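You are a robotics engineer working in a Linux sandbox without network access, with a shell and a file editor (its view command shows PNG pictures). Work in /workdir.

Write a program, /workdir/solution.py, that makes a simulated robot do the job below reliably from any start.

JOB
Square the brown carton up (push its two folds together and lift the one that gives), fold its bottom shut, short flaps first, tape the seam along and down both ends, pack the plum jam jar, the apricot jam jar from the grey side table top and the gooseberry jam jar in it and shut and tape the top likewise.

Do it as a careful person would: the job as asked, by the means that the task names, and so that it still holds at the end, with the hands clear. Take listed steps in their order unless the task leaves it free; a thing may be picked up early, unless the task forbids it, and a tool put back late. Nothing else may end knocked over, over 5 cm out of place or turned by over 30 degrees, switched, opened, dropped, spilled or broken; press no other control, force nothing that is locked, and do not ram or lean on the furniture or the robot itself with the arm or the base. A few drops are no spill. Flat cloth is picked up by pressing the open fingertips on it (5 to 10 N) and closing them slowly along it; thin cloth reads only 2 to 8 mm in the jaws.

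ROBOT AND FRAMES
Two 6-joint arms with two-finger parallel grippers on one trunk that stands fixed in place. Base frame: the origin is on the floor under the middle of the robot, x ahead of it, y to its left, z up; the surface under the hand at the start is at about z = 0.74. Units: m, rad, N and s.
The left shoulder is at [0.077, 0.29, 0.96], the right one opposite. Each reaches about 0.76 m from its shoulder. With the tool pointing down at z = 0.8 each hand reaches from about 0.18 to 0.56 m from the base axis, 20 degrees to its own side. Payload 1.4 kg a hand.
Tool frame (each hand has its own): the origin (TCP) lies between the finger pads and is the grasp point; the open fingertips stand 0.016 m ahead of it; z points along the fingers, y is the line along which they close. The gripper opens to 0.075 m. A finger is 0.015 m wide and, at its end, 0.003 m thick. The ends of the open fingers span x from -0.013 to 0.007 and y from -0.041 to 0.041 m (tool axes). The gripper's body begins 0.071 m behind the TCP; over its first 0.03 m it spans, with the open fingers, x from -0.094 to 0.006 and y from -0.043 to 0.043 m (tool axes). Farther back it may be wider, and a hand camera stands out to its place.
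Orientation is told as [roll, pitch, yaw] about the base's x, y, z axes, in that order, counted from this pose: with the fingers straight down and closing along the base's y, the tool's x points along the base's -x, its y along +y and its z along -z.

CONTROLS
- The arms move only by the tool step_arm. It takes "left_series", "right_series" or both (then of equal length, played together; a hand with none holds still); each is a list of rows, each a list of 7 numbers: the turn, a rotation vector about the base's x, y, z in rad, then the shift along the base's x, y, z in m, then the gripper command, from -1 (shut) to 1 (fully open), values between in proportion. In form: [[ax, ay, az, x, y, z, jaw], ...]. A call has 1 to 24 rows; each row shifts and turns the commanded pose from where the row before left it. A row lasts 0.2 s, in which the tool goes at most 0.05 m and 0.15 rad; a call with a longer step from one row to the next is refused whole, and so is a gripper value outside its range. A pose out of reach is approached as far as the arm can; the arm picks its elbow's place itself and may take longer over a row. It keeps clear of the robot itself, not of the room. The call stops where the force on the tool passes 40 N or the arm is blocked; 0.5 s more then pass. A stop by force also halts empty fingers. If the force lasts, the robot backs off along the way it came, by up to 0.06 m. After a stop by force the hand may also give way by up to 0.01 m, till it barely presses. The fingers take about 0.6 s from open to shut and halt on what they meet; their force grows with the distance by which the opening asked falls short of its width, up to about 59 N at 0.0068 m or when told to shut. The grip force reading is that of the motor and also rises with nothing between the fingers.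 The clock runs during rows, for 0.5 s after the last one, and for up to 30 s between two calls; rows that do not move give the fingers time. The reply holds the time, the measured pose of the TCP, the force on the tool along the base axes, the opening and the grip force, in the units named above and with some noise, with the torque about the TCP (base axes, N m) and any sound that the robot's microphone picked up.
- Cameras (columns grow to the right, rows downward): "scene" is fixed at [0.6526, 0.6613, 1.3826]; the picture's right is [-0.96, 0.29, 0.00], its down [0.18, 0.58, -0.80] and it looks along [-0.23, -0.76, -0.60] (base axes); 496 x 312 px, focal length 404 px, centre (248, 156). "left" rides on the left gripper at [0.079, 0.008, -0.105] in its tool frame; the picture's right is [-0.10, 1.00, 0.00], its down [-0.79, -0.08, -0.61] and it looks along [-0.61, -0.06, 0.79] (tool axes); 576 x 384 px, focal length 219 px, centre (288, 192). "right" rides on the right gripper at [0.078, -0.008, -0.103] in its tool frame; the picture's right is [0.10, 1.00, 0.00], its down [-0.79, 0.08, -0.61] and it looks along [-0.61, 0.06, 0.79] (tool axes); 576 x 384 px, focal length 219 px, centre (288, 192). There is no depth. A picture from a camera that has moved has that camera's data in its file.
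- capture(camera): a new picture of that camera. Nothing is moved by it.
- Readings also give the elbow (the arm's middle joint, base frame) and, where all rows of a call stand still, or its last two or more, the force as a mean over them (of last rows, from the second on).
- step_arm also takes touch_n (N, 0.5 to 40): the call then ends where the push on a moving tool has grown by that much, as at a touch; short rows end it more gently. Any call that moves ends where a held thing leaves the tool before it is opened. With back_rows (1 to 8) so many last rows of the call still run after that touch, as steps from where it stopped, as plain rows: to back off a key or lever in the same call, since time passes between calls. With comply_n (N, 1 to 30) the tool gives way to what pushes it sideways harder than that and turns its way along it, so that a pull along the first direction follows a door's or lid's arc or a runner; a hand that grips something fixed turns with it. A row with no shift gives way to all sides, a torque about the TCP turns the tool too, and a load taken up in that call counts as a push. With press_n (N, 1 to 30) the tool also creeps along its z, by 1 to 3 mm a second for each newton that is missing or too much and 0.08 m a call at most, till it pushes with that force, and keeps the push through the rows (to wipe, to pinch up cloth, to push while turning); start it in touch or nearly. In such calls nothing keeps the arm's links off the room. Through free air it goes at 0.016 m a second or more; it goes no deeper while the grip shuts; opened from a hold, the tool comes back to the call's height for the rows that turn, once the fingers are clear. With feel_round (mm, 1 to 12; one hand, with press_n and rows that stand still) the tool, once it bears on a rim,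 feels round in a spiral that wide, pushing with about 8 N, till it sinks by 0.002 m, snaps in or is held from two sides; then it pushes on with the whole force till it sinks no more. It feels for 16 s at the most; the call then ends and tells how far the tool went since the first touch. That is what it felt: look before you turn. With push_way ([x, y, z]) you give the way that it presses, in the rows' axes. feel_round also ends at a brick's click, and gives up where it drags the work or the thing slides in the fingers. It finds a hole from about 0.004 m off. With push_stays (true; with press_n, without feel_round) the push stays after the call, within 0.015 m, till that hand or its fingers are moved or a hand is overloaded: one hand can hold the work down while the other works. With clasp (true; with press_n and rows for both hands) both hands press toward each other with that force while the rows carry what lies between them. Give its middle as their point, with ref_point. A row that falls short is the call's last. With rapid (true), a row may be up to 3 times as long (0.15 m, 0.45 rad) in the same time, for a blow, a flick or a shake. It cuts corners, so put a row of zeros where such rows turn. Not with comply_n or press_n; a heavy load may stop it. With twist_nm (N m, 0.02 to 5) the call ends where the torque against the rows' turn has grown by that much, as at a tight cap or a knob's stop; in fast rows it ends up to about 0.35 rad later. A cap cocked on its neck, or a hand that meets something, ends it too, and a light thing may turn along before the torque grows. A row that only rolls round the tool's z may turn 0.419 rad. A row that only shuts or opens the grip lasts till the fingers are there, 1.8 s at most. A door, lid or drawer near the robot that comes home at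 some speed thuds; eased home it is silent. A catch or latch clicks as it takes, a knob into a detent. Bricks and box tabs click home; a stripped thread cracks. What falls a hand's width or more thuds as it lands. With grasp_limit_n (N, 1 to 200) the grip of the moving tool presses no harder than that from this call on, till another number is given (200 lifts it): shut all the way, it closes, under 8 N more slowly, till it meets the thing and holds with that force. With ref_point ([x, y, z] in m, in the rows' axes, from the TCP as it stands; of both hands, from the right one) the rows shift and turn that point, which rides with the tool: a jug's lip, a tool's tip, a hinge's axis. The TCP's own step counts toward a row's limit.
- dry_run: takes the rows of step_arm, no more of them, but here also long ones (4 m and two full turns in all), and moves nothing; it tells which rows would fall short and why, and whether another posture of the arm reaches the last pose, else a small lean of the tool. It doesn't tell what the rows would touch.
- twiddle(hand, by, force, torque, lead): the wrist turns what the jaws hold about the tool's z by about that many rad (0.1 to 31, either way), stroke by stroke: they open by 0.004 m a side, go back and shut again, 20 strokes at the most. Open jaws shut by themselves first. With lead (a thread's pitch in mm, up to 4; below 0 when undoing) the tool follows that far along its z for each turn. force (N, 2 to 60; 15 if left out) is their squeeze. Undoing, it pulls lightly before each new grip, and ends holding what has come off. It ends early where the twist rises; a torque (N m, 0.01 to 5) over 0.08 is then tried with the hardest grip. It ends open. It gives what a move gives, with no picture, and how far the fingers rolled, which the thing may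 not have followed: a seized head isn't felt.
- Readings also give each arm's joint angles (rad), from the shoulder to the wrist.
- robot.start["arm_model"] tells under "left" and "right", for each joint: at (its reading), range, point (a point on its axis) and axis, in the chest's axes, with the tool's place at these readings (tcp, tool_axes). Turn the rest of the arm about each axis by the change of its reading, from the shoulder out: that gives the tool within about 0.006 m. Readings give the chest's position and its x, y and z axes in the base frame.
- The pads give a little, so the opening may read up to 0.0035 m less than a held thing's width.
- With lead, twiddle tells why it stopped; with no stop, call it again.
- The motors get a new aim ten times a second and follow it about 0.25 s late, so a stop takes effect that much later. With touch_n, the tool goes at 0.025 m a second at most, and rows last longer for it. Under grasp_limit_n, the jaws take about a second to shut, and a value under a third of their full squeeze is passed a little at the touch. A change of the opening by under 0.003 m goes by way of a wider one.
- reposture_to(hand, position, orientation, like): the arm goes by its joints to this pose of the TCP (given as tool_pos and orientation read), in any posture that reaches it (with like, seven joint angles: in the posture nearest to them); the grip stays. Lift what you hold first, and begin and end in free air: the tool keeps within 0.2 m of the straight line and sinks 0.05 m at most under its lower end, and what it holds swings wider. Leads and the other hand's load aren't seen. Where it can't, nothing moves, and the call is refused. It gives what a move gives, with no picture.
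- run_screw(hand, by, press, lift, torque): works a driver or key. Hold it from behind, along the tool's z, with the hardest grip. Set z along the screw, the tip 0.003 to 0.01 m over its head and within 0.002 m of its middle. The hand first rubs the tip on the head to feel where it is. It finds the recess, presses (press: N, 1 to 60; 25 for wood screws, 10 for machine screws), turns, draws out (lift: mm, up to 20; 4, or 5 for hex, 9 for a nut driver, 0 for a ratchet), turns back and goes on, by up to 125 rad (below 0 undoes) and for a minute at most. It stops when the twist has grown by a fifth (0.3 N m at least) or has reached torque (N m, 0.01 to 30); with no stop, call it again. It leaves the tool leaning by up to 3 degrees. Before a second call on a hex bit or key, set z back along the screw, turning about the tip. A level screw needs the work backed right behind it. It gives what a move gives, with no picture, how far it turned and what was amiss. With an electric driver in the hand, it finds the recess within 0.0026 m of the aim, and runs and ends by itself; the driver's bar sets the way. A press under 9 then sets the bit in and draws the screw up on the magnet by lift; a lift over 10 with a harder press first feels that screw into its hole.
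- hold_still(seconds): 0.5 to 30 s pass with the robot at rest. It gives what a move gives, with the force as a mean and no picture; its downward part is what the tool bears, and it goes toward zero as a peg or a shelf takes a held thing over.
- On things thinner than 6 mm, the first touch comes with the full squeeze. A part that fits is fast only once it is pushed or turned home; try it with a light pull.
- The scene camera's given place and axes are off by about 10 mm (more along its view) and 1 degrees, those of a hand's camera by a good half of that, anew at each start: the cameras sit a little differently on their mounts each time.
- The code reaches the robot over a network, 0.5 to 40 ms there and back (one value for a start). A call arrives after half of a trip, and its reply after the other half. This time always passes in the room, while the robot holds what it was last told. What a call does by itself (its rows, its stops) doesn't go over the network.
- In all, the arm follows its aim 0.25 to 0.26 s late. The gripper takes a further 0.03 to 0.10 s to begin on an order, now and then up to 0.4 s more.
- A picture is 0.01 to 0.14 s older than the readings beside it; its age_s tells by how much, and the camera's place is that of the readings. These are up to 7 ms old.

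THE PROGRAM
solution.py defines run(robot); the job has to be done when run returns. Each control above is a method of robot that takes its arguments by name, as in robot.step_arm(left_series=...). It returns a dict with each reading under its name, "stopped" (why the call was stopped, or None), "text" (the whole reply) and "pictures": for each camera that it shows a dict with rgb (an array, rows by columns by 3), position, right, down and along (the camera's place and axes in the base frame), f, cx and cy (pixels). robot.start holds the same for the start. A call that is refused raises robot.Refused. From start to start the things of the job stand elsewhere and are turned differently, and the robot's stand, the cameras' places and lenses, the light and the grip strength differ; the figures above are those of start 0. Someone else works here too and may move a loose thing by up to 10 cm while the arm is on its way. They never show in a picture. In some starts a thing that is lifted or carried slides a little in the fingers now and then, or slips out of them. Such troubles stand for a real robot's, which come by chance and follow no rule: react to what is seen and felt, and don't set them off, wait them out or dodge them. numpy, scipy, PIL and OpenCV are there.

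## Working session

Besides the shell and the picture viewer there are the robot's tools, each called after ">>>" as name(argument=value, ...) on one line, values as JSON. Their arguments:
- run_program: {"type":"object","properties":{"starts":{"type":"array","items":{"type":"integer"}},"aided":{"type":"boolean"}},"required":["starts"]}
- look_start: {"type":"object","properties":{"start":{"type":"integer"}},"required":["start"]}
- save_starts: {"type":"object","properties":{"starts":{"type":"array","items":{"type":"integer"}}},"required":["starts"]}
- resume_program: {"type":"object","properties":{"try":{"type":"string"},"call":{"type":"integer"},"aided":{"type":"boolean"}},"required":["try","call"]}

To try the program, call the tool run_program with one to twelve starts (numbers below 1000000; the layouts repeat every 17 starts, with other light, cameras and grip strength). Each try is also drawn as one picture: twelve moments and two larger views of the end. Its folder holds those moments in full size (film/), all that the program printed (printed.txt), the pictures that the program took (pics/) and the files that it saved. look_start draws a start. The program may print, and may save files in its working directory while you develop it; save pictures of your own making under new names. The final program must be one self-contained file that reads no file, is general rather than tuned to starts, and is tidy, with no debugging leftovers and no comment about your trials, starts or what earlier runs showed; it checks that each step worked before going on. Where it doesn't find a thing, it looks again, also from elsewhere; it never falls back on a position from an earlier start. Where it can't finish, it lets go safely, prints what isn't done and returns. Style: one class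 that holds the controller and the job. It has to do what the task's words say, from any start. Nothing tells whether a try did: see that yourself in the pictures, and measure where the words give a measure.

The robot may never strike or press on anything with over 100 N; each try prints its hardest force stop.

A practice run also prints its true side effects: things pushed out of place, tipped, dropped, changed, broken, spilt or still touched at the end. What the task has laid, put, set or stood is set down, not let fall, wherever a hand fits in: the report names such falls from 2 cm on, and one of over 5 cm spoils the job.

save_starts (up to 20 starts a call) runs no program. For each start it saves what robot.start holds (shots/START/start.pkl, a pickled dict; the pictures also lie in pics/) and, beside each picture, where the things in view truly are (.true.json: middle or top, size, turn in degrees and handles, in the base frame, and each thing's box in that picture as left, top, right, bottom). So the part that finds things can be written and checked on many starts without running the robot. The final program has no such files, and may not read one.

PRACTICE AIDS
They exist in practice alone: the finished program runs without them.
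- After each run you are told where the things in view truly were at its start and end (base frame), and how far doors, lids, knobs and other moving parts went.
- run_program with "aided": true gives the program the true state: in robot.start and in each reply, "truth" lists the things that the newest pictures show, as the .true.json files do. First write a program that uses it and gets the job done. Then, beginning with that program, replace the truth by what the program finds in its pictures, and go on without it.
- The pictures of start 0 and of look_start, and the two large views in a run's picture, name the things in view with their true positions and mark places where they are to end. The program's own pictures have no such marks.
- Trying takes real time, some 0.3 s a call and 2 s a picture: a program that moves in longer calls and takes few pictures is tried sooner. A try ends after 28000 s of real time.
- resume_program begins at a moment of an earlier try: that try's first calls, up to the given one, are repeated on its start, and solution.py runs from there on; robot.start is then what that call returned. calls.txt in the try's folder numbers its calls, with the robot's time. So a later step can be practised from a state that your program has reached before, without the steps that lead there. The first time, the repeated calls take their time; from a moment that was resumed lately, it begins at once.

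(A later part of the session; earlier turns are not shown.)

>>> run_program(starts=[44,64,21,22,23,24,25,26,27,30], aided=true)

```text
start 44: the program crashed; ended at 575 s after 346 calls; force stops 0; side effects: jam carton back bottom is still touched; jam carton front bottom is still touched; picture: runs/090_start44/film.png
truly, at the start (base frame, m): brown carton middle [0.428, -0.301, 0.742], turned -135.0 degrees; plum jam jar middle [0.648, -0.273, 0.771], turned 22.0 degrees; brown carton inside top [0.398, -0.271, 0.813], turned -135.0 degrees; apricot jam jar middle [0.618, -0.1, 0.771], turned 148.0 degrees; gooseberry jam jar middle [0.745, -0.19, 0.771], turned -95.0 degrees; brown carton back bottom flap middle [0.27, -0.34, 0.751], turned to 0.0 degrees (shut 90.0, open 0.0); brown carton front bottom flap middle [0.369, -0.241, 0.742], turned to 0.0 degrees (shut 90.0, open 0.0); brown carton left bottom flap middle [0.393, -0.223, 0.748], turned to 0.0 degrees (shut 90.0, open 0.0); brown carton back wall middle [0.329, -0.399, 0.751], turned to 178.0 degrees (shut 90.0, open 0.0); brown carton right bottom flap middle [0.251, -0.364, 0.744], turned to -0.0 degrees (shut 90.0, open 0.0); brown carton left wall middle [0.449, -0.279, 0.748], turned to 2.0 degrees (shut 90.0, open 0.0); brown carton back top flap middle [0.388, -0.459, 0.751], turned to 0.0 degrees (shut 90.0, open 0.0); brown carton front top flap middle [0.487, -0.36, 0.742], turned to 0.0 degrees (shut 90.0, open 0.0); brown carton left top flap middle [0.506, -0.336, 0.748], turned to 0.0 degrees (shut 90.0, open 0.0); red tape gun middle [0.237, -0.617, 0.769], turned -39.0 degrees; carton leaflet middle [0.597, -0.568, 0.873], turned -135.0 degrees
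truly, at the end (base frame, m): brown carton middle [0.513, -0.162, 0.859], turned 130.0 degrees; plum jam jar middle [0.586, -0.002, 0.771], turned 49.0 degrees; brown carton inside top [0.458, -0.208, 0.901], turned 130.0 degrees; apricot jam jar middle [0.691, -0.082, 0.771], turned 148.0 degrees; gooseberry jam jar middle [0.745, -0.19, 0.771], turned -95.0 degrees; brown carton right bottom flap middle [0.412, -0.156, 0.901], turned to 93.3 degrees (shut 90.0, open 0.0); brown carton right wall middle [0.39, -0.128, 0.859], turned to 87.2 degrees (shut 90.0, open 0.0); brown carton back bottom flap middle [0.426, -0.227, 0.907], turned to 90.4 degrees (shut 90.0, open 0.0); brown carton front bottom flap middle [0.485, -0.185, 0.907], turned to 90.0 degrees (shut 90.0, open 0.0); brown carton back wall middle [0.399, -0.25, 0.859], turned to 92.8 degrees (shut 90.0, open 0.0); brown carton right top flap middle [0.39, -0.128, 0.779], turned to -0.0 degrees (shut 90.0, open 0.0); brown carton front top flap middle [0.514, -0.161, 0.775], turned to -2.2 degrees (shut 90.0, open 0.0); brown carton back top flap middle [0.401, -0.248, 0.775], turned to 3.5 degrees (shut 90.0, open 0.0); carton leaflet middle [0.597, -0.568, 0.873], turned -135.0 degrees
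truly, parts that move: brown carton back bottom flap turns from 90 (shut) to 0 (open) degrees: 0 at the start, -6 to 90.4 on the way, 90.4 at the end; brown carton front bottom flap turns from 90 (shut) to 0 (open) degrees: 0 at the start, -0.1 to 90 on the way, 90 at the end; brown carton left bottom flap turns from 90 (shut) to 0 (open) degrees: 0 at the start, 0 to 153.9 on the way, 90.9 at the end; brown carton back wall turns from 90 (shut) to 0 (open) degrees: 178 at the start, 45.9 to 178 on the way, 92.8 at the end; brown carton right bottom flap turns from 90 (shut) to 0 (open) degrees: -0 at the start, -0 to 156.1 on the way, 93.3 at the end; brown carton left wall turns from 90 (shut) to 0 (open) degrees: 2 at the start, 2 to 134.1 on the way, 87.2 at the end; brown carton back top flap turns from 90 (shut) to 0 (open) degrees: 0 at the start, 0 to 3.7 on the way, 3.5 at the end; brown carton front top flap turns from 90 (shut) to 0 (open) degrees: 0 at the start, -2.3 to 1.4 on the way, -2.2 at the end
fold_long ok None 1
found:69 gun:88 placed:135 opened:187 squared:187 standing:209 short:241 overfolded:290 long:346 cpu 33
Traceback (most recent call last):
  File "solution.py", line 28, in run
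    raise RuntimeError('practice ends here')
RuntimeError: practice ends here

start 64: the program crashed; ended at 1094 s after 686 calls; force stops 0; side effects: jam carton back bottom is still touched; jam carton front bottom is still touched; picture: runs/090_start64/film.png
truly, at the start (base frame, m): plum jam jar middle [0.52, -0.158, 0.771], turned 118.0 degrees; brown carton inside top [0.393, -0.25, 0.813], turned -153.0 degrees; apricot jam jar middle [0.651, -0.068, 0.771], turned 84.0 degrees; gooseberry jam jar middle [0.761, -0.177, 0.771], turned 13.0 degrees; brown carton back bottom flap middle [0.249, -0.275, 0.751], turned to 0.0 degrees (shut 90.0, open 0.0); brown carton back wall middle [0.286, -0.35, 0.751], turned to 178.0 degrees (shut 90.0, open 0.0); brown carton right bottom flap middle [0.224, -0.292, 0.744], turned to -0.0 degrees (shut 90.0, open 0.0); brown carton front bottom flap middle [0.374, -0.212, 0.742], turned to 0.0 degrees (shut 90.0, open 0.0); brown carton left bottom flap middle [0.403, -0.202, 0.748], turned to 0.0 degrees (shut 90.0, open 0.0); brown carton left wall middle [0.439, -0.274, 0.748], turned to 2.0 degrees (shut 90.0, open 0.0); brown carton back top flap middle [0.324, -0.425, 0.751], turned to 0.0 degrees (shut 90.0, open 0.0); brown carton front top flap middle [0.449, -0.362, 0.742], turned to 0.0 degrees (shut 90.0, open 0.0); brown carton left top flap middle [0.474, -0.345, 0.748], turned to 0.0 degrees (shut 90.0, open 0.0); red tape gun middle [0.221, -0.568, 0.769], turned -31.0 degrees
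truly, at the end (base frame, m): brown carton middle [0.528, -0.131, 0.859], turned 131.0 degrees; plum jam jar middle [0.612, 0.033, 0.771], turned 149.0 degrees; brown carton inside top [0.474, -0.178, 0.901], turned 131.0 degrees; apricot jam jar middle [0.677, -0.04, 0.771], turned 93.0 degrees; gooseberry jam jar middle [0.761, -0.177, 0.771], turned 13.0 degrees; brown carton right bottom flap middle [0.427, -0.127, 0.902], turned to 91.8 degrees (shut 90.0, open 0.0); brown carton right wall middle [0.405, -0.099, 0.859], turned to 87.2 degrees (shut 90.0, open 0.0); brown carton back bottom flap middle [0.443, -0.197, 0.906], turned to 90.4 degrees (shut 90.0, open 0.0); brown carton front bottom flap middle [0.501, -0.155, 0.907], turned to 90.4 degrees (shut 90.0, open 0.0); brown carton back wall middle [0.416, -0.221, 0.858], turned to 92.8 degrees (shut 90.0, open 0.0); brown carton left bottom flap middle [0.517, -0.225, 0.902], turned to 91.8 degrees (shut 90.0, open 0.0); brown carton right top flap middle [0.405, -0.099, 0.779], turned to -0.5 degrees (shut 90.0, open 0.0); brown carton front top flap middle [0.529, -0.131, 0.775], turned to -1.1 degrees (shut 90.0, open 0.0); brown carton back top flap middle [0.42, -0.217, 0.775], turned to 8.0 degrees (shut 90.0, open 0.0); carton leaflet middle [0.597, -0.568, 0.873], turned -135.0 degrees
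truly, parts that move: brown carton back bottom flap turns from 90 (shut) to 0 (open) degrees: 0 at the start, -1.5 to 90.5 on the way, 90.4 at the end; brown carton back wall turns from 90 (shut) to 0 (open) degrees: 178 at the start, 46.1 to 178 on the way, 92.8 at the end; brown carton right bottom flap turns from 90 (shut) to 0 (open) degrees: -0 at the start, -0 to 154.1 on the way, 91.8 at the end; brown carton front bottom flap turns from 90 (shut) to 0 (open) degrees: 0 at the start, -7.3 to 90.4 on the way, 90.4 at the end; brown carton left bottom flap turns from 90 (shut) to 0 (open) degrees: 0 at the start, 0 to 152.1 on the way, 91.8 at the end; brown carton left wall turns from 90 (shut) to 0 (open) degrees: 2 at the start, 2 to 133.9 on the way, 87.2 at the end; brown carton back top flap turns from 90 (shut) to 0 (open) degrees: 0 at the start, -0.2 to 10.7 on the way, 8 at the end; brown carton front top flap turns from 90 (shut) to 0 (open) degrees: 0 at the start, -4.6 to 1 on the way, -1.1 at the end
fold_long ok None 3
found:71 gun:90 placed:143 opened:191 squared:191 standing:215 short:246 overfolded:306 
!311 the carton is not where it was @confirm<confirm_carton<straddle<fold_long<fold_long<shut_and_tape
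 
!356 the carton is not where it was @confirm<confirm_carton<carry_carton<stand_at_station<shut_and_tape
 
!370 no flap to carry the carton by is in reach @carry_carton<stand_at_station<shut_and_tape
 short:439 overfolded:488 
!549 the left finger slipped off its flap @strokes<fold_long<fold_long<shut_and_tape
 overfolded:581 long:686 cpu 84
Traceback (most recent call last):
  File "solution.py", line 28, in run
    raise RuntimeError('practice ends here')
RuntimeError: practice ends here

start 21: the program crashed; ended at 802 s after 536 calls; force stops 0; side effects: jam carton back bottom is still touched; jam carton front bottom is still touched; picture: runs/090_start21/film.png
truly, at the start (base frame, m): brown carton middle [0.37, -0.051, 0.742], turned -132.0 degrees; plum jam jar middle [0.696, 0.104, 0.771], turned -53.0 degrees; brown carton inside top [0.339, -0.023, 0.813], turned -132.0 degrees; apricot jam jar middle [0.555, -0.027, 0.771], turned -89.0 degrees; gooseberry jam jar middle [0.508, 0.049, 0.771], turned -93.0 degrees; brown carton left bottom flap middle [0.331, 0.025, 0.748], turned to 0.0 degrees (shut 90.0, open 0.0); brown carton back bottom flap middle [0.214, -0.098, 0.751], turned to 0.0 degrees (shut 90.0, open 0.0); brown carton back wall middle [0.276, -0.155, 0.751], turned to 178.0 degrees (shut 90.0, open 0.0); brown carton front bottom flap middle [0.308, 0.005, 0.742], turned to 0.0 degrees (shut 90.0, open 0.0); brown carton left wall middle [0.39, -0.029, 0.748], turned to 2.0 degrees (shut 90.0, open 0.0); brown carton back top flap middle [0.338, -0.211, 0.751], turned to 0.0 degrees (shut 90.0, open 0.0); brown carton front top flap middle [0.432, -0.107, 0.742], turned to 0.0 degrees (shut 90.0, open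 0.0); brown carton left top flap middle [0.449, -0.082, 0.748], turned to 0.0 degrees (shut 90.0, open 0.0); carton leaflet middle [0.54, -0.363, 0.873], turned -136.0 degrees; red tape gun middle [0.198, -0.443, 0.769], turned -40.0 degrees
truly, at the end (base frame, m): brown carton middle [0.354, -0.103, 0.859], turned -50.0 degrees; plum jam jar middle [0.696, 0.104, 0.771], turned -53.0 degrees; brown carton inside top [0.408, -0.057, 0.901], turned -50.0 degrees; apricot jam jar middle [0.581, 0.158, 0.771], turned -77.0 degrees; gooseberry jam jar middle [0.671, 0.206, 0.771], turned -73.0 degrees; brown carton left bottom flap middle [0.367, -0.01, 0.901], turned to 94.0 degrees (shut 90.0, open 0.0); brown carton front bottom flap middle [0.381, -0.08, 0.907], turned to 90.4 degrees (shut 90.0, open 0.0); brown carton left wall middle [0.345, 0.018, 0.859], turned to 87.2 degrees (shut 90.0, open 0.0); brown carton back bottom flap middle [0.44, -0.039, 0.907], turned to 90.4 degrees (shut 90.0, open 0.0); brown carton back wall middle [0.468, -0.016, 0.859], turned to 92.8 degrees (shut 90.0, open 0.0); brown carton right bottom flap middle [0.454, -0.109, 0.902], turned to 92.2 degrees (shut 90.0, open 0.0); brown carton left top flap middle [0.345, 0.018, 0.779], turned to 0.0 degrees (shut 90.0, open 0.0); brown carton back top flap middle [0.467, -0.016, 0.775], turned to 0.7 degrees (shut 90.0, open 0.0); brown carton front top flap middle [0.355, -0.102, 0.775], turned to 3.7 degrees (shut 90.0, open 0.0); carton leaflet middle [0.54, -0.368, 0.873], turned -135.0 degrees
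truly, parts that move: brown carton left bottom flap turns from 90 (shut) to 0 (open) degrees: 0 at the start, 0 to 153.5 on the way, 94 at the end; brown carton back bottom flap turns from 90 (shut) to 0 (open) degrees: 0 at the start, -6.3 to 90.4 on the way, 90.4 at the end; brown carton back wall turns from 90 (shut) to 0 (open) degrees: 178 at the start, 45.3 to 178 on the way, 92.8 at the end; brown carton front bottom flap turns from 90 (shut) to 0 (open) degrees: 0 at the start, -0.1 to 90.5 on the way, 90.4 at the end; brown carton left wall turns from 90 (shut) to 0 (open) degrees: 2 at the start, 2 to 134.7 on the way, 87.2 at the end; brown carton back top flap turns from 90 (shut) to 0 (open) degrees: 0 at the start, -1.2 to 1.7 on the way, 0.7 at the end; brown carton front top flap turns from 90 (shut) to 0 (open) degrees: 0 at the start, 0 to 4.4 on the way, 3.7 at the end; brown carton left top flap turns from 90 (shut) to 0 (open) degrees: 0 at the start, 0 to 0 on the way, 0 at the end
fold_long ok ('left', 7) 4
found:70 gun:89 placed:153 opened:205 squared:205 standing:225 short:257 overfolded:298 
!350 the left finger slipped off its flap @strokes<fold_long<fold_long<shut_and_tape
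 overfolded:383 
!400 a finger came down on the edge of a flap @straddle<fold_long<fold_long<shut_and_tape
 overfolded:416 
!430 a finger came down on the edge of a flap @straddle<fold_long<fold_long<shut_and_tape
 overfolded:446 long:536 cpu 44
Traceback (most recent call last):
  File "solution.py", line 28, in run
    raise RuntimeError('practice ends here')
RuntimeError: practice ends here

start 22: the program crashed; ended at 829 s after 519 calls; force stops 0; side effects: none; picture: runs/090_start22/film.png
truly, at the start (base frame, m): brown carton middle [0.315, -0.321, 0.742], turned -133.0 degrees; plum jam jar middle [0.542, -0.253, 0.771], turned -81.0 degrees; brown carton inside top [0.284, -0.292, 0.813], turned -133.0 degrees; apricot jam jar middle [0.47, -0.18, 0.771], turned -118.0 degrees; gooseberry jam jar middle [0.606, -0.074, 0.771], turned -56.0 degrees; brown carton left wall middle [0.335, -0.299, 0.748], turned to 2.0 degrees (shut 90.0, open 0.0); brown carton left bottom flap middle [0.277, -0.245, 0.748], turned to 0.0 degrees (shut 90.0, open 0.0); brown carton front bottom flap middle [0.254, -0.264, 0.742], turned to 0.0 degrees (shut 90.0, open 0.0); brown carton left top flap middle [0.393, -0.354, 0.748], turned to 0.0 degrees (shut 90.0, open 0.0); brown carton back wall middle [0.219, -0.423, 0.751], turned to 178.0 degrees (shut 90.0, open 0.0); brown carton front top flap middle [0.376, -0.379, 0.742], turned to 0.0 degrees (shut 90.0, open 0.0); brown carton back bottom flap middle [0.158, -0.366, 0.751], turned to 0.0 degrees (shut 90.0, open 0.0); brown carton back top flap middle [0.28, -0.481, 0.751], turned to 0.0 degrees (shut 90.0, open 0.0); carton leaflet middle [0.508, -0.559, 0.873], turned -134.0 degrees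; red tape gun middle [0.11, -0.567, 0.769], turned -39.0 degrees
truly, at the end (base frame, m): brown carton middle [0.347, -0.146, 0.859], turned -63.0 degrees; brown carton inside top [0.412, -0.114, 0.901], turned -63.0 degrees; gooseberry jam jar middle [0.654, -0.029, 0.771], turned -48.0 degrees; red tape gun middle [0.078, -0.606, 0.769], turned -22.0 degrees; brown carton front bottom flap middle [0.372, -0.134, 0.93], turned to 49.5 degrees (shut 90.0, open 0.0); carton leaflet middle [0.508, -0.559, 0.873], turned -134.0 degrees; brown carton right wall middle [0.459, -0.208, 0.859], turned to 87.2 degrees (shut 90.0, open 0.0); brown carton right bottom flap middle [0.444, -0.176, 0.902], turned to 92.5 degrees (shut 90.0, open 0.0); brown carton right top flap middle [0.458, -0.208, 0.779], turned to -0.0 degrees (shut 90.0, open 0.0); brown carton front top flap middle [0.348, -0.146, 0.775], turned to 1.9 degrees (shut 90.0, open 0.0); brown carton left bottom flap middle [0.382, -0.058, 0.901], turned to 93.1 degrees (shut 90.0, open 0.0); brown carton back bottom flap middle [0.474, -0.09, 0.942], turned to 7.7 degrees (shut 90.0, open 0.0); brown carton back wall middle [0.479, -0.088, 0.859], turned to 92.8 degrees (shut 90.0, open 0.0); brown carton left wall middle [0.368, -0.026, 0.859], turned to 87.2 degrees (shut 90.0, open 0.0)
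truly, parts that move: brown carton left wall turns from 90 (shut) to 0 (open) degrees: 2 at the start, 2 to 133.7 on the way, 87.2 at the end; brown carton left bottom flap turns from 90 (shut) to 0 (open) degrees: 0 at the start, 0 to 155.9 on the way, 93.1 at the end; brown carton front bottom flap turns from 90 (shut) to 0 (open) degrees: 0 at the start, -0.1 to 90.4 on the way, 49.5 at the end; brown carton left top flap turns from 90 (shut) to 0 (open) degrees: 0 at the start, 0 to 0 on the way, 0 at the end; brown carton back wall turns from 90 (shut) to 0 (open) degrees: 178 at the start, 46.3 to 178 on the way, 92.8 at the end; brown carton front top flap turns from 90 (shut) to 0 (open) degrees: 0 at the start, 0 to 7.2 on the way, 1.9 at the end; brown carton back bottom flap turns from 90 (shut) to 0 (open) degrees: 0 at the start, -4.7 to 20.3 on the way, 7.7 at the end; brown carton back top flap turns from 90 (shut) to 0 (open) degrees: 0 at the start, -0.7 to 1.5 on the way, 0.9 at the end
Stopped: a finger came down on the edge of a flap. Not done: shutting and taping the bottom, turning the carto
found:70 gun:89 placed:171 opened:223 squared:223 standing:244 short:275 overfolded:319 
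!375 the left finger slipped off its flap @strokes<fold_long<fold_long<shut_and_tape
 overfolded:408 
!420 a finger came down on the edge of a flap @straddle<fold_long<fold_long<shut_and_tape
 overfolded:436 
!451 a finger came down on the edge of a flap @straddle<fold_long<fold_long<shut_and_tape
 overfolded:467 
!481 a finger came down on the edge of a flap @straddle<fold_long<fold_long<shut_and_tape
 overfolded:497 
!511 a finger came down on the edge of a flap @straddle<fold_long<fold_long<shut_and_tape
 cpu 46
Traceback (most recent call last):
  File "solution.py", line 28, in run
    raise RuntimeError('practice ends here')
RuntimeError: practice ends here

start 23: the program crashed; ended at 609 s after 382 calls; force stops 0; side effects: none; picture: runs/090_start23/film.png
truly, at the start (base frame, m): plum jam jar middle [0.366, -0.002, 0.771], turned -140.0 degrees; brown carton inside top [0.226, -0.139, 0.813], turned -133.0 degrees; apricot jam jar middle [0.605, -0.09, 0.771], turned -138.0 degrees; gooseberry jam jar middle [0.486, -0.129, 0.771], turned 179.0 degrees; carton leaflet middle [0.445, -0.421, 0.873], turned -133.0 degrees; brown carton front top flap middle [0.319, -0.225, 0.742], turned to 0.0 degrees (shut 90.0, open 0.0); brown carton back top flap middle [0.223, -0.327, 0.751], turned to 0.0 degrees (shut 90.0, open 0.0); brown carton left bottom flap middle [0.219, -0.091, 0.748], turned to 0.0 degrees (shut 90.0, open 0.0); brown carton left top flap middle [0.336, -0.2, 0.748], turned to 0.0 degrees (shut 90.0, open 0.0); brown carton front bottom flap middle [0.196, -0.111, 0.742], turned to 0.0 degrees (shut 90.0, open 0.0); brown carton back wall middle [0.162, -0.27, 0.751], turned to 178.0 degrees (shut 90.0,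 open 0.0); brown carton left wall middle [0.278, -0.146, 0.748], turned to 2.0 degrees (shut 90.0, open 0.0); brown carton back bottom flap middle [0.101, -0.213, 0.751], turned to 0.0 degrees (shut 90.0, open 0.0); red tape gun middle [0.116, -0.524, 0.769], turned -40.0 degrees
truly, at the end (base frame, m): plum jam jar middle [0.25, -0.384, 0.771], turned 163.0 degrees; brown carton inside top [0.492, 0.033, 0.813], turned -155.0 degrees; apricot jam jar middle [0.712, 0.08, 0.771], turned -120.0 degrees; gooseberry jam jar middle [0.243, -0.29, 0.771], turned 99.0 degrees; carton leaflet middle [0.445, -0.421, 0.873], turned -133.0 degrees; red tape gun middle [0.117, -0.539, 0.769], turned -16.0 degrees; light switch rocker middle [0.519, -0.589, 1.193], turned to 7.0 degrees (shut -7.0, open 7.0); brown carton right top flap middle [0.39, -0.149, 0.744], turned to -0.0 degrees (shut 90.0, open 0.0); brown carton back top flap middle [0.418, -0.14, 0.751], turned to 0.0 degrees (shut 90.0, open 0.0); brown carton right wall middle [0.355, -0.077, 0.744], turned to 2.0 degrees (shut 90.0, open 0.0)
truly, parts that move: brown carton front top flap turns from 90 (shut) to 0 (open) degrees: 0 at the start, 0 to 0 on the way, 0 at the end; brown carton back top flap turns from 90 (shut) to 0 (open) degrees: 0 at the start, 0 to 0 on the way, 0 at the end; brown carton left bottom flap turns from 90 (shut) to 0 (open) degrees: 0 at the start, 0 to 0 on the way, 0 at the end; brown carton left top flap turns from 90 (shut) to 0 (open) degrees: 0 at the start, 0 to 0 on the way, 0 at the end; brown carton front bottom flap turns from 90 (shut) to 0 (open) degrees: 0 at the start, 0 to 0.1 on the way, 0.1 at the end; brown carton back wall turns from 90 (shut) to 0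 (open) degrees: 178 at the start, 178 to 178 on the way, 178 at the end; brown carton left wall turns from 90 (shut) to 0 (open) degrees: 2 at the start, 2 to 2 on the way, 2 at the end; brown carton back bottom flap turns from 90 (shut) to 0 (open) degrees: 0 at the start, 0 to 0 on the way, 0 at the end
Stopped: the lower flap is out of reach. Not done: squaring the carton, standing it bottom up, shutting and ta
found:70 gun:89 
!228 the gooseberry slipped out of the fingers @travel<move_jar
 placed:318 
!318 the lower flap is out of reach @choose<plan_pin<push_fold<square_up
 placed:329 
!329 the lower flap is out of reach @choose<plan_pin<push_fold<square_up
 placed:340 
!340 the lower flap is out of reach @choose<plan_pin<push_fold<square_up
 placed:354 
!354 the lower flap is out of reach @choose<plan_pin<push_fold<square_up
 placed:365 
!365 the lower flap is out of reach @choose<plan_pin<push_fold<square_up
 placed:376 
!376 the lower flap is out of reach @choose<plan_pin<push_fold<square_up
 cpu 44
Traceback (most recent call last):
  File "solution.py", line 28, in run
    raise RuntimeError('practice ends here')
RuntimeError: practice ends here

start 24: the program crashed; ended at 664 s after 455 calls; force stops 0; side effects: jam carton back bottom is still touched; jam carton front bottom is still touched; picture: runs/090_start24/film.png
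truly, at the start (base frame, m): plum jam jar middle [0.462, -0.049, 0.771], turned 95.0 degrees; brown carton inside top [0.327, -0.129, 0.813], turned -135.0 degrees; apricot jam jar middle [0.545, 0.088, 0.771], turned -56.0 degrees; gooseberry jam jar middle [0.664, -0.063, 0.771], turned 29.0 degrees; brown carton left wall middle [0.378, -0.138, 0.748], turned to 2.0 degrees (shut 90.0, open 0.0); brown carton left top flap middle [0.435, -0.194, 0.748], turned to 0.0 degrees (shut 90.0, open 0.0); brown carton front top flap middle [0.416, -0.218, 0.742], turned to 0.0 degrees (shut 90.0, open 0.0); brown carton back wall middle [0.258, -0.258, 0.751], turned to 178.0 degrees (shut 90.0, open 0.0); brown carton left bottom flap middle [0.322, -0.081, 0.748], turned to 0.0 degrees (shut 90.0, open 0.0); brown carton front bottom flap middle [0.298, -0.1, 0.742], turned to 0.0 degrees (shut 90.0, open 0.0); brown carton back top flap middle [0.317, -0.317, 0.751], turned to 0.0 degrees (shut 90.0, open 0.0); brown carton back bottom flap middle [0.199, -0.199, 0.751], turned to 0.0 degrees (shut 90.0, open 0.0); carton leaflet middle [0.526, -0.427, 0.873], turned -135.0 degrees; red tape gun middle [0.166, -0.475, 0.769], turned -39.0 degrees
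truly, at the end (base frame, m): brown carton middle [0.371, -0.155, 0.859], turned -41.0 degrees; plum jam jar middle [0.642, 0.106, 0.771], turned 101.0 degrees; brown carton inside top [0.418, -0.101, 0.901], turned -41.0 degrees; apricot jam jar middle [0.545, 0.135, 0.771], turned -51.0 degrees; gooseberry jam jar middle [0.658, -0.003, 0.771], turned 34.0 degrees; brown carton left bottom flap middle [0.37, -0.06, 0.9], turned to 95.2 degrees (shut 90.0, open 0.0); brown carton left wall middle [0.344, -0.036, 0.859], turned to 87.3 degrees (shut 90.0, open 0.0); brown carton back bottom flap middle [0.447, -0.077, 0.907], turned to 90.4 degrees (shut 90.0, open 0.0); brown carton front bottom flap middle [0.394, -0.128, 0.907], turned to 90.5 degrees (shut 90.0, open 0.0); brown carton back wall middle [0.47, -0.051, 0.859], turned to 92.7 degrees (shut 90.0, open 0.0); brown carton right bottom flap middle [0.471, -0.145, 0.902], turned to 91.9 degrees (shut 90.0, open 0.0); brown carton left top flap middle [0.344, -0.036, 0.779], turned to 0.0 degrees (shut 90.0, open 0.0); brown carton back top flap middle [0.47, -0.051, 0.775], turned to 0.1 degrees (shut 90.0, open 0.0); brown carton front top flap middle [0.372, -0.153, 0.775], turned to 2.8 degrees (shut 90.0, open 0.0); carton leaflet middle [0.526, -0.427, 0.873], turned -135.0 degrees
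truly, parts that move: brown carton left wall turns from 90 (shut) to 0 (open) degrees: 2 at the start, 2 to 134.2 on the way, 87.3 at the end; brown carton left top flap turns from 90 (shut) to 0 (open) degrees: 0 at the start, 0 to 0 on the way, 0 at the end; brown carton front top flap turns from 90 (shut) to 0 (open) degrees: 0 at the start, -0.1 to 3.6 on the way, 2.8 at the end; brown carton back wall turns from 90 (shut) to 0 (open) degrees: 178 at the start, 45.8 to 178 on the way, 92.7 at the end; brown carton left bottom flap turns from 90 (shut) to 0 (open) degrees: 0 at the start, 0 to 152.8 on the way, 95.2 at the end; brown carton front bottom flap turns from 90 (shut) to 0 (open) degrees: 0 at the start, -1.1 to 90.5 on the way, 90.5 at the end; brown carton back top flap turns from 90 (shut) to 0 (open) degrees: 0 at the start, -0.9 to 3.1 on the way, 0.1 at the end; brown carton back bottom flap turns from 90 (shut) to 0 (open) degrees: 0 at the start, -4.8 to 90.4 on the way, 90.4 at the end
fold_long ok ('left', 13) 2
found:71 gun:90 placed:156 opened:209 squared:209 standing:230 short:259 overfolded:300 
!358 the left hand did not come to rest on the shut flaps @fold_long<fold_long<shut_and_tape
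 overfolded:373 long:455 cpu 39
Traceback (most recent call last):
  File "solution.py", line 28, in run
    raise RuntimeError('practice ends here')
RuntimeError: practice ends here

start 25: the program crashed; ended at 726 s after 473 calls; force stops 0; side effects: jam carton back bottom is still touched; jam carton front bottom is still touched; picture: runs/090_start25/film.png
truly, at the start (base frame, m): brown carton middle [0.428, -0.23, 0.742], turned -135.0 degrees; plum jam jar middle [0.544, -0.103, 0.771], turned -46.0 degrees; brown carton inside top [0.398, -0.2, 0.813], turned -135.0 degrees; apricot jam jar middle [0.622, -0.168, 0.771], turned 146.0 degrees; gooseberry jam jar middle [0.511, 0.038, 0.771], turned -129.0 degrees; brown carton back bottom flap middle [0.27, -0.269, 0.751], turned to 0.0 degrees (shut 90.0, open 0.0); brown carton back wall middle [0.329, -0.329, 0.751], turned to 178.0 degrees (shut 90.0, open 0.0); brown carton front bottom flap middle [0.369, -0.171, 0.742], turned to 0.0 degrees (shut 90.0, open 0.0); brown carton left bottom flap middle [0.393, -0.152, 0.748], turned to 0.0 degrees (shut 90.0, open 0.0); brown carton left wall middle [0.449, -0.209, 0.748], turned to 2.0 degrees (shut 90.0, open 0.0); brown carton back top flap middle [0.388, -0.388, 0.751], turned to 0.0 degrees (shut 90.0, open 0.0); brown carton front top flap middle [0.487, -0.289, 0.742], turned to 0.0 degrees (shut 90.0, open 0.0); brown carton left top flap middle [0.506, -0.265, 0.748], turned to 0.0 degrees (shut 90.0, open 0.0); dish cloth middle [0.628, 0.459, 0.915], its own corners [[0.589, 0.464, 0.901], [0.59, 0.39, 0.903], [0.731, 0.415, 0.901], [0.598, 0.585, 0.901]], 39% lying open; red tape gun middle [0.237, -0.546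, 0.769], turned -39.0 degrees; carton leaflet middle [0.597, -0.498, 0.873], turned -135.0 degrees
truly, at the end (base frame, m): brown carton middle [0.511, -0.081, 0.859], turned 134.0 degrees; plum jam jar middle [0.603, 0.062, 0.771], turned -30.0 degrees; brown carton inside top [0.459, -0.13, 0.901], turned 134.0 degrees; apricot jam jar middle [0.673, -0.011, 0.771], turned 141.0 degrees; gooseberry jam jar middle [0.696, 0.114, 0.771], turned -98.0 degrees; brown carton right bottom flap middle [0.41, -0.081, 0.903], turned to 90.5 degrees (shut 90.0, open 0.0); brown carton right wall middle [0.386, -0.054, 0.859], turned to 87.2 degrees (shut 90.0, open 0.0); brown carton back bottom flap middle [0.428, -0.15, 0.907], turned to 90.3 degrees (shut 90.0, open 0.0); brown carton front bottom flap middle [0.485, -0.105, 0.907], turned to 89.9 degrees (shut 90.0, open 0.0); brown carton back wall middle [0.402, -0.175, 0.859], turned to 92.8 degrees (shut 90.0, open 0.0); brown carton right top flap middle [0.386, -0.054, 0.779], turned to -0.0 degrees (shut 90.0, open 0.0); brown carton front top flap middle [0.511, -0.081, 0.775], turned to -0.3 degrees (shut 90.0, open 0.0); brown carton back top flap middle [0.404, -0.173, 0.775], turned to 3.6 degrees (shut 90.0, open 0.0); carton leaflet middle [0.597, -0.498, 0.873], turned -135.0 degrees
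truly, parts that move: brown carton back bottom flap turns from 90 (shut) to 0 (open) degrees: 0 at the start, -7 to 90.4 on the way, 90.3 at the end; brown carton back wall turns from 90 (shut) to 0 (open) degrees: 178 at the start, 46.1 to 178 on the way, 92.8 at the end; brown carton front bottom flap turns from 90 (shut) to 0 (open) degrees: 0 at the start, -0.1 to 89.9 on the way, 89.9 at the end; brown carton left bottom flap turns from 90 (shut) to 0 (open) degrees: 0 at the start, 0 to 150.1 on the way, 90.7 at the end; brown carton left wall turns from 90 (shut) to 0 (open) degrees: 2 at the start, 2 to 133.9 on the way, 87.2 at the end; brown carton back top flap turns from 90 (shut) to 0 (open) degrees: 0 at the start, 0 to 4 on the way, 3.6 at the end; brown carton front top flap turns from 90 (shut) to 0 (open) degrees: 0 at the start, -1 to 2.7 on the way, -0.3 at the end; brown carton left top flap turns from 90 (shut) to 0 (open) degrees: 0 at the start, 0 to 0 on the way, 0 at the end
fold_long ok ('right', 6) 2
found:70 gun:88 placed:155 opened:209 squared:209 standing:230 short:261 
!301 a move was cut short: stopped in row 12 (right hand): the arm was bloc @travel<look_at<seek<refind_gun<ready_gun
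 overfolded:313 
!344 the left finger slipped off its flap @strokes<fold_long<fold_long<shut_and_tape
 overfolded:378 long:473 cpu 40
Traceback (most recent call last):
  File "solution.py", line 28, in run
    raise RuntimeError('practice ends here')
RuntimeError: practice ends here

start 26: the program crashed; ended at 752 s after 438 calls; force stops 0; side effects: jam carton back bottom is still touched; jam carton front bottom is still touched; picture: runs/090_start26/film.png
truly, at the start (base frame, m): brown carton middle [0.463, -0.194, 0.742], turned -135.0 degrees; plum jam jar middle [0.6, -0.095, 0.771], turned 144.0 degrees; brown carton inside top [0.433, -0.165, 0.813], turned -135.0 degrees; apricot jam jar middle [0.771, -0.179, 0.771], turned 136.0 degrees; gooseberry jam jar middle [0.723, -0.094, 0.771], turned -141.0 degrees; brown carton back wall middle [0.364, -0.293, 0.751], turned to 178.0 degrees (shut 90.0, open 0.0); brown carton back top flap middle [0.424, -0.353, 0.751], turned to 0.0 degrees (shut 90.0, open 0.0); brown carton back bottom flap middle [0.305, -0.234, 0.751], turned to 0.0 degrees (shut 90.0, open 0.0); brown carton right bottom flap middle [0.286, -0.258, 0.744], turned to -0.0 degrees (shut 90.0, open 0.0); red tape gun middle [0.272, -0.511, 0.769], turned -39.0 degrees; brown carton front top flap middle [0.522, -0.254, 0.742], turned to 0.0 degrees (shut 90.0, open 0.0); brown carton left wall middle [0.484, -0.173, 0.748], turned to 2.0 degrees (shut 90.0, open 0.0); brown carton front bottom flap middle [0.404, -0.135, 0.742], turned to 0.0 degrees (shut 90.0, open 0.0); brown carton left top flap middle [0.541, -0.23, 0.748], turned to 0.0 degrees (shut 90.0, open 0.0); brown carton left bottom flap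 middle [0.428, -0.117, 0.748], turned to 0.0 degrees (shut 90.0, open 0.0); carton leaflet middle [0.632, -0.462, 0.873], turned -135.0 degrees
truly, at the end (base frame, m): brown carton middle [0.5, -0.1, 0.859], turned 134.0 degrees; plum jam jar middle [0.595, 0.079, 0.771], turned 158.0 degrees; brown carton inside top [0.448, -0.15, 0.901], turned 134.0 degrees; apricot jam jar middle [0.648, -0.009, 0.771], turned 153.0 degrees; gooseberry jam jar middle [0.723, -0.094, 0.771], turned -141.0 degrees; brown carton right bottom flap middle [0.398, -0.101, 0.9], turned to 95.1 degrees (shut 90.0, open 0.0); brown carton right wall middle [0.375, -0.075, 0.859], turned to 87.2 degrees (shut 90.0, open 0.0); brown carton back bottom flap middle [0.418, -0.171, 0.907], turned to 90.5 degrees (shut 90.0, open 0.0); brown carton front bottom flap middle [0.474, -0.125, 0.907], turned to 90.4 degrees (shut 90.0, open 0.0); brown carton back wall middle [0.392, -0.195, 0.859], turned to 92.8 degrees (shut 90.0, open 0.0); brown carton left bottom flap middle [0.493, -0.194, 0.901], turned to 92.8 degrees (shut 90.0, open 0.0); brown carton right top flap middle [0.375, -0.075, 0.779], turned to -0.0 degrees (shut 90.0, open 0.0); brown carton front top flap middle [0.5, -0.099, 0.775], turned to -1.5 degrees (shut 90.0, open 0.0); brown carton back top flap middle [0.393, -0.194, 0.775], turned to 2.7 degrees (shut 90.0, open 0.0); carton leaflet middle [0.632, -0.462, 0.873], turned -135.0 degrees; red tape gun middle [0.249, -0.541, 0.769], turned 2.0 degrees
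truly, parts that move: brown carton back wall turns from 90 (shut) to 0 (open) degrees: 178 at the start, 46.2 to 178 on the way, 92.8 at the end; brown carton back top flap turns from 90 (shut) to 0 (open) degrees: 0 at the start, 0 to 4 on the way, 2.7 at the end; brown carton back bottom flap turns from 90 (shut) to 0 (open) degrees: 0 at the start, -5.4 to 90.5 on the way, 90.5 at the end; brown carton right bottom flap turns from 90 (shut) to 0 (open) degrees: -0 at the start, -0 to 155.7 on the way, 95.1 at the end; brown carton front top flap turns from 90 (shut) to 0 (open) degrees: 0 at the start, -2.8 to 1.4 on the way, -1.5 at the end; brown carton left wall turns from 90 (shut) to 0 (open) degrees: 2 at the start, 2 to 133.8 on the way, 87.2 at the end; brown carton front bottom flap turns from 90 (shut) to 0 (open) degrees: 0 at the start, -0.1 to 90.4 on the way, 90.4 at the end; brown carton left top flap turns from 90 (shut) to 0 (open) degrees: 0 at the start, 0 to 0 on the way, -0 at the end
fold_long ok ('right', 9) 2
found:69 gun:87 placed:125 opened:176 squared:176 standing:196 short:228 overfolded:269 
!275 the carton is not where it was @confirm<confirm_carton<straddle<fold_long<fold_long<shut_and_tape
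 short:340 overfolded:384 long:438 cpu 41
Traceback (most recent call last):
  File "solution.py", line 28, in run
    raise RuntimeError('practice ends here')
RuntimeError: practice ends here

start 27: the program crashed; ended at 600 s after 395 calls; force stops 0; side effects: jam carton back bottom is still touched; jam carton front bottom is still touched; picture: runs/090_start27/film.png
truly, at the start (base frame, m): brown carton middle [0.428, -0.301, 0.742], turned -135.0 degrees; plum jam jar middle [0.648, -0.273, 0.771], turned 22.0 degrees; brown carton inside top [0.398, -0.271, 0.813], turned -135.0 degrees; apricot jam jar middle [0.618, -0.1, 0.771], turned 148.0 degrees; gooseberry jam jar middle [0.745, -0.19, 0.771], turned -95.0 degrees; brown carton back bottom flap middle [0.27, -0.34, 0.751], turned to 0.0 degrees (shut 90.0, open 0.0); brown carton front bottom flap middle [0.369, -0.241, 0.742], turned to 0.0 degrees (shut 90.0, open 0.0); brown carton right bottom flap middle [0.251, -0.364, 0.744], turned to -0.0 degrees (shut 90.0, open 0.0); brown carton left bottom flap middle [0.393, -0.223, 0.748], turned to 0.0 degrees (shut 90.0, open 0.0); brown carton back wall middle [0.329, -0.399, 0.751], turned to 178.0 degrees (shut 90.0, open 0.0); brown carton left wall middle [0.449, -0.279, 0.748], turned to 2.0 degrees (shut 90.0, open 0.0); brown carton back top flap middle [0.388, -0.459, 0.751], turned to 0.0 degrees (shut 90.0, open 0.0); brown carton front top flap middle [0.487, -0.36, 0.742], turned to 0.0 degrees (shut 90.0, open 0.0); brown carton left top flap middle [0.506, -0.336, 0.748], turned to 0.0 degrees (shut 90.0, open 0.0); red tape gun middle [0.237, -0.617, 0.769], turned -39.0 degrees; carton leaflet middle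 [0.597, -0.568, 0.873], turned -135.0 degrees
truly, at the end (base frame, m): brown carton middle [0.512, -0.158, 0.859], turned 130.0 degrees; plum jam jar middle [0.589, -0.003, 0.771], turned 49.0 degrees; brown carton inside top [0.457, -0.204, 0.901], turned 130.0 degrees; apricot jam jar middle [0.683, -0.086, 0.771], turned 148.0 degrees; gooseberry jam jar middle [0.745, -0.19, 0.771], turned -95.0 degrees; brown carton right bottom flap middle [0.411, -0.152, 0.901], turned to 93.4 degrees (shut 90.0, open 0.0); brown carton right wall middle [0.389, -0.124, 0.859], turned to 87.3 degrees (shut 90.0, open 0.0); brown carton back bottom flap middle [0.425, -0.222, 0.907], turned to 90.4 degrees (shut 90.0, open 0.0); brown carton front bottom flap middle [0.485, -0.181, 0.907], turned to 90.1 degrees (shut 90.0, open 0.0); brown carton back wall middle [0.398, -0.245, 0.859], turned to 92.7 degrees (shut 90.0, open 0.0); brown carton left bottom flap middle [0.499, -0.251, 0.901], turned to 93.5 degrees (shut 90.0, open 0.0); brown carton right top flap middle [0.389, -0.124, 0.779], turned to -0.0 degrees (shut 90.0, open 0.0); brown carton front top flap middle [0.512, -0.158, 0.775], turned to -0.7 degrees (shut 90.0, open 0.0); brown carton back top flap middle [0.4, -0.244, 0.775], turned to 3.4 degrees (shut 90.0, open 0.0); carton leaflet middle [0.597, -0.568, 0.873], turned -135.0 degrees
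truly, parts that move: brown carton back bottom flap turns from 90 (shut) to 0 (open) degrees: 0 at the start, -5.2 to 90.4 on the way, 90.4 at the end; brown carton front bottom flap turns from 90 (shut) to 0 (open) degrees: 0 at the start, -0.1 to 90.1 on the way, 90.1 at the end; brown carton right bottom flap turns from 90 (shut) to 0 (open) degrees: -0 at the start, -0 to 154.5 on the way, 93.4 at the end; brown carton left bottom flap turns from 90 (shut) to 0 (open) degrees: 0 at the start, 0 to 155.5 on the way, 93.5 at the end; brown carton back wall turns from 90 (shut) to 0 (open) degrees: 178 at the start, 46.5 to 178 on the way, 92.7 at the end; brown carton left wall turns from 90 (shut) to 0 (open) degrees: 2 at the start, 2 to 133.5 on the way, 87.3 at the end; brown carton back top flap turns from 90 (shut) to 0 (open) degrees: 0 at the start, -1 to 3.6 on the way, 3.4 at the end; brown carton front top flap turns from 90 (shut) to 0 (open) degrees: 0 at the start, -0.8 to 3.8 on the way, -0.7 at the end
fold_long ok turn 1
found:69 gun:88 placed:137 opened:191 squared:191 standing:213 short:244 overfolded:294 long:395 cpu 35
Traceback (most recent call last):
  File "solution.py", line 28, in run
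    raise RuntimeError('practice ends here')
RuntimeError: practice ends here

start 30: the program crashed; ended at 795 s after 570 calls; force stops 0; side effects: jam carton front bottom is still touched; picture: runs/090_start30/film.png
truly, at the start (base frame, m): brown carton middle [0.412, -0.287, 0.742], turned -153.0 degrees; plum jam jar middle [0.52, -0.158, 0.771], turned 118.0 degrees; brown carton inside top [0.393, -0.25, 0.813], turned -153.0 degrees; apricot jam jar middle [0.651, -0.068, 0.771], turned 84.0 degrees; gooseberry jam jar middle [0.761, -0.177, 0.771], turned 13.0 degrees; brown carton back wall middle [0.286, -0.35, 0.751], turned to 178.0 degrees (shut 90.0, open 0.0); brown carton back bottom flap middle [0.249, -0.275, 0.751], turned to 0.0 degrees (shut 90.0, open 0.0); brown carton back top flap middle [0.324, -0.425, 0.751], turned to 0.0 degrees (shut 90.0, open 0.0); brown carton right bottom flap middle [0.224, -0.292, 0.744], turned to -0.0 degrees (shut 90.0, open 0.0); brown carton front bottom flap middle [0.374, -0.212, 0.742], turned to 0.0 degrees (shut 90.0, open 0.0); brown carton left wall middle [0.439, -0.274, 0.748], turned to 2.0 degrees (shut 90.0, open 0.0); brown carton front top flap middle [0.449, -0.362, 0.742], turned to 0.0 degrees (shut 90.0, open 0.0); brown carton left bottom flap middle [0.403, -0.202, 0.748], turned to 0.0 degrees (shut 90.0, open 0.0); brown carton left top flap middle [0.474, -0.345, 0.748], turned to 0.0 degrees (shut 90.0, open 0.0); red tape gun middle [0.221, -0.568, 0.769], turned -31.0 degrees; carton leaflet middle [0.597, -0.568, 0.873], turned -135.0 degrees
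truly, at the end (base frame, m): brown carton middle [0.513, -0.125, 0.859], turned 131.0 degrees; plum jam jar middle [0.611, 0.033, 0.771], turned 149.0 degrees; brown carton inside top [0.458, -0.171, 0.901], turned 131.0 degrees; apricot jam jar middle [0.676, -0.038, 0.771], turned 97.0 degrees; gooseberry jam jar middle [0.761, -0.177, 0.771], turned 13.0 degrees; brown carton right bottom flap middle [0.412, -0.12, 0.903], turned to 90.4 degrees (shut 90.0, open 0.0); brown carton back bottom flap middle [0.422, -0.195, 0.928], turned to 53.2 degrees (shut 90.0, open 0.0); brown carton front bottom flap middle [0.486, -0.148, 0.907], turned to 90.4 degrees (shut 90.0, open 0.0); brown carton right wall middle [0.39, -0.092, 0.859], turned to 87.3 degrees (shut 90.0, open 0.0); brown carton back wall middle [0.4, -0.213, 0.859], turned to 92.7 degrees (shut 90.0, open 0.0); brown carton left bottom flap middle [0.501, -0.218, 0.902], turned to 91.5 degrees (shut 90.0, open 0.0); brown carton right top flap middle [0.39, -0.092, 0.779], turned to -0.0 degrees (shut 90.0, open 0.0); brown carton front top flap middle [0.513, -0.125, 0.775], turned to -0.2 degrees (shut 90.0, open 0.0); brown carton back top flap middle [0.401, -0.212, 0.775], turned to 2.9 degrees (shut 90.0, open 0.0)
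truly, parts that move: brown carton back wall turns from 90 (shut) to 0 (open) degrees: 178 at the start, 45 to 178 on the way, 92.7 at the end; brown carton back bottom flap turns from 90 (shut) to 0 (open) degrees: 0 at the start, -1.5 to 90.4 on the way, 53.2 at the end; brown carton back top flap turns from 90 (shut) to 0 (open) degrees: 0 at the start, -0.4 to 5.9 on the way, 2.9 at the end; brown carton right bottom flap turns from 90 (shut) to 0 (open) degrees: -0 at the start, -0 to 156.7 on the way, 90.4 at the end; brown carton front bottom flap turns from 90 (shut) to 0 (open) degrees: 0 at the start, -3 to 90.4 on the way, 90.4 at the end; brown carton left wall turns from 90 (shut) to 0 (open) degrees: 2 at the start, 2 to 135 on the way, 87.2 at the end; brown carton front top flap turns from 90 (shut) to 0 (open) degrees: 0 at the start, -1.7 to 3.2 on the way, -0.2 at the end; brown carton left bottom flap turns from 90 (shut) to 0 (open) degrees: 0 at the start, 0 to 152.3 on the way, 91.5 at the end
fold_long ok ('left', 5) 4
found:70 gun:89 placed:140 opened:191 squared:191 standing:211 short:242 overfolded:288 
!341 the left finger slipped off its flap @strokes<fold_long<fold_long<shut_and_tape
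 overfolded:373 
!384 a finger came down on the edge of a flap @straddle<fold_long<fold_long<shut_and_tape
 overfolded:400 
!478 the left finger slipped off its flap @strokes<fold_long<fold_long<shut_and_tape
 overfolded:493 long:570 cpu 46
Traceback (most recent call last):
  File "solution.py", line 28, in run
    raise RuntimeError('practice ends here')
RuntimeError: practice ends here
```

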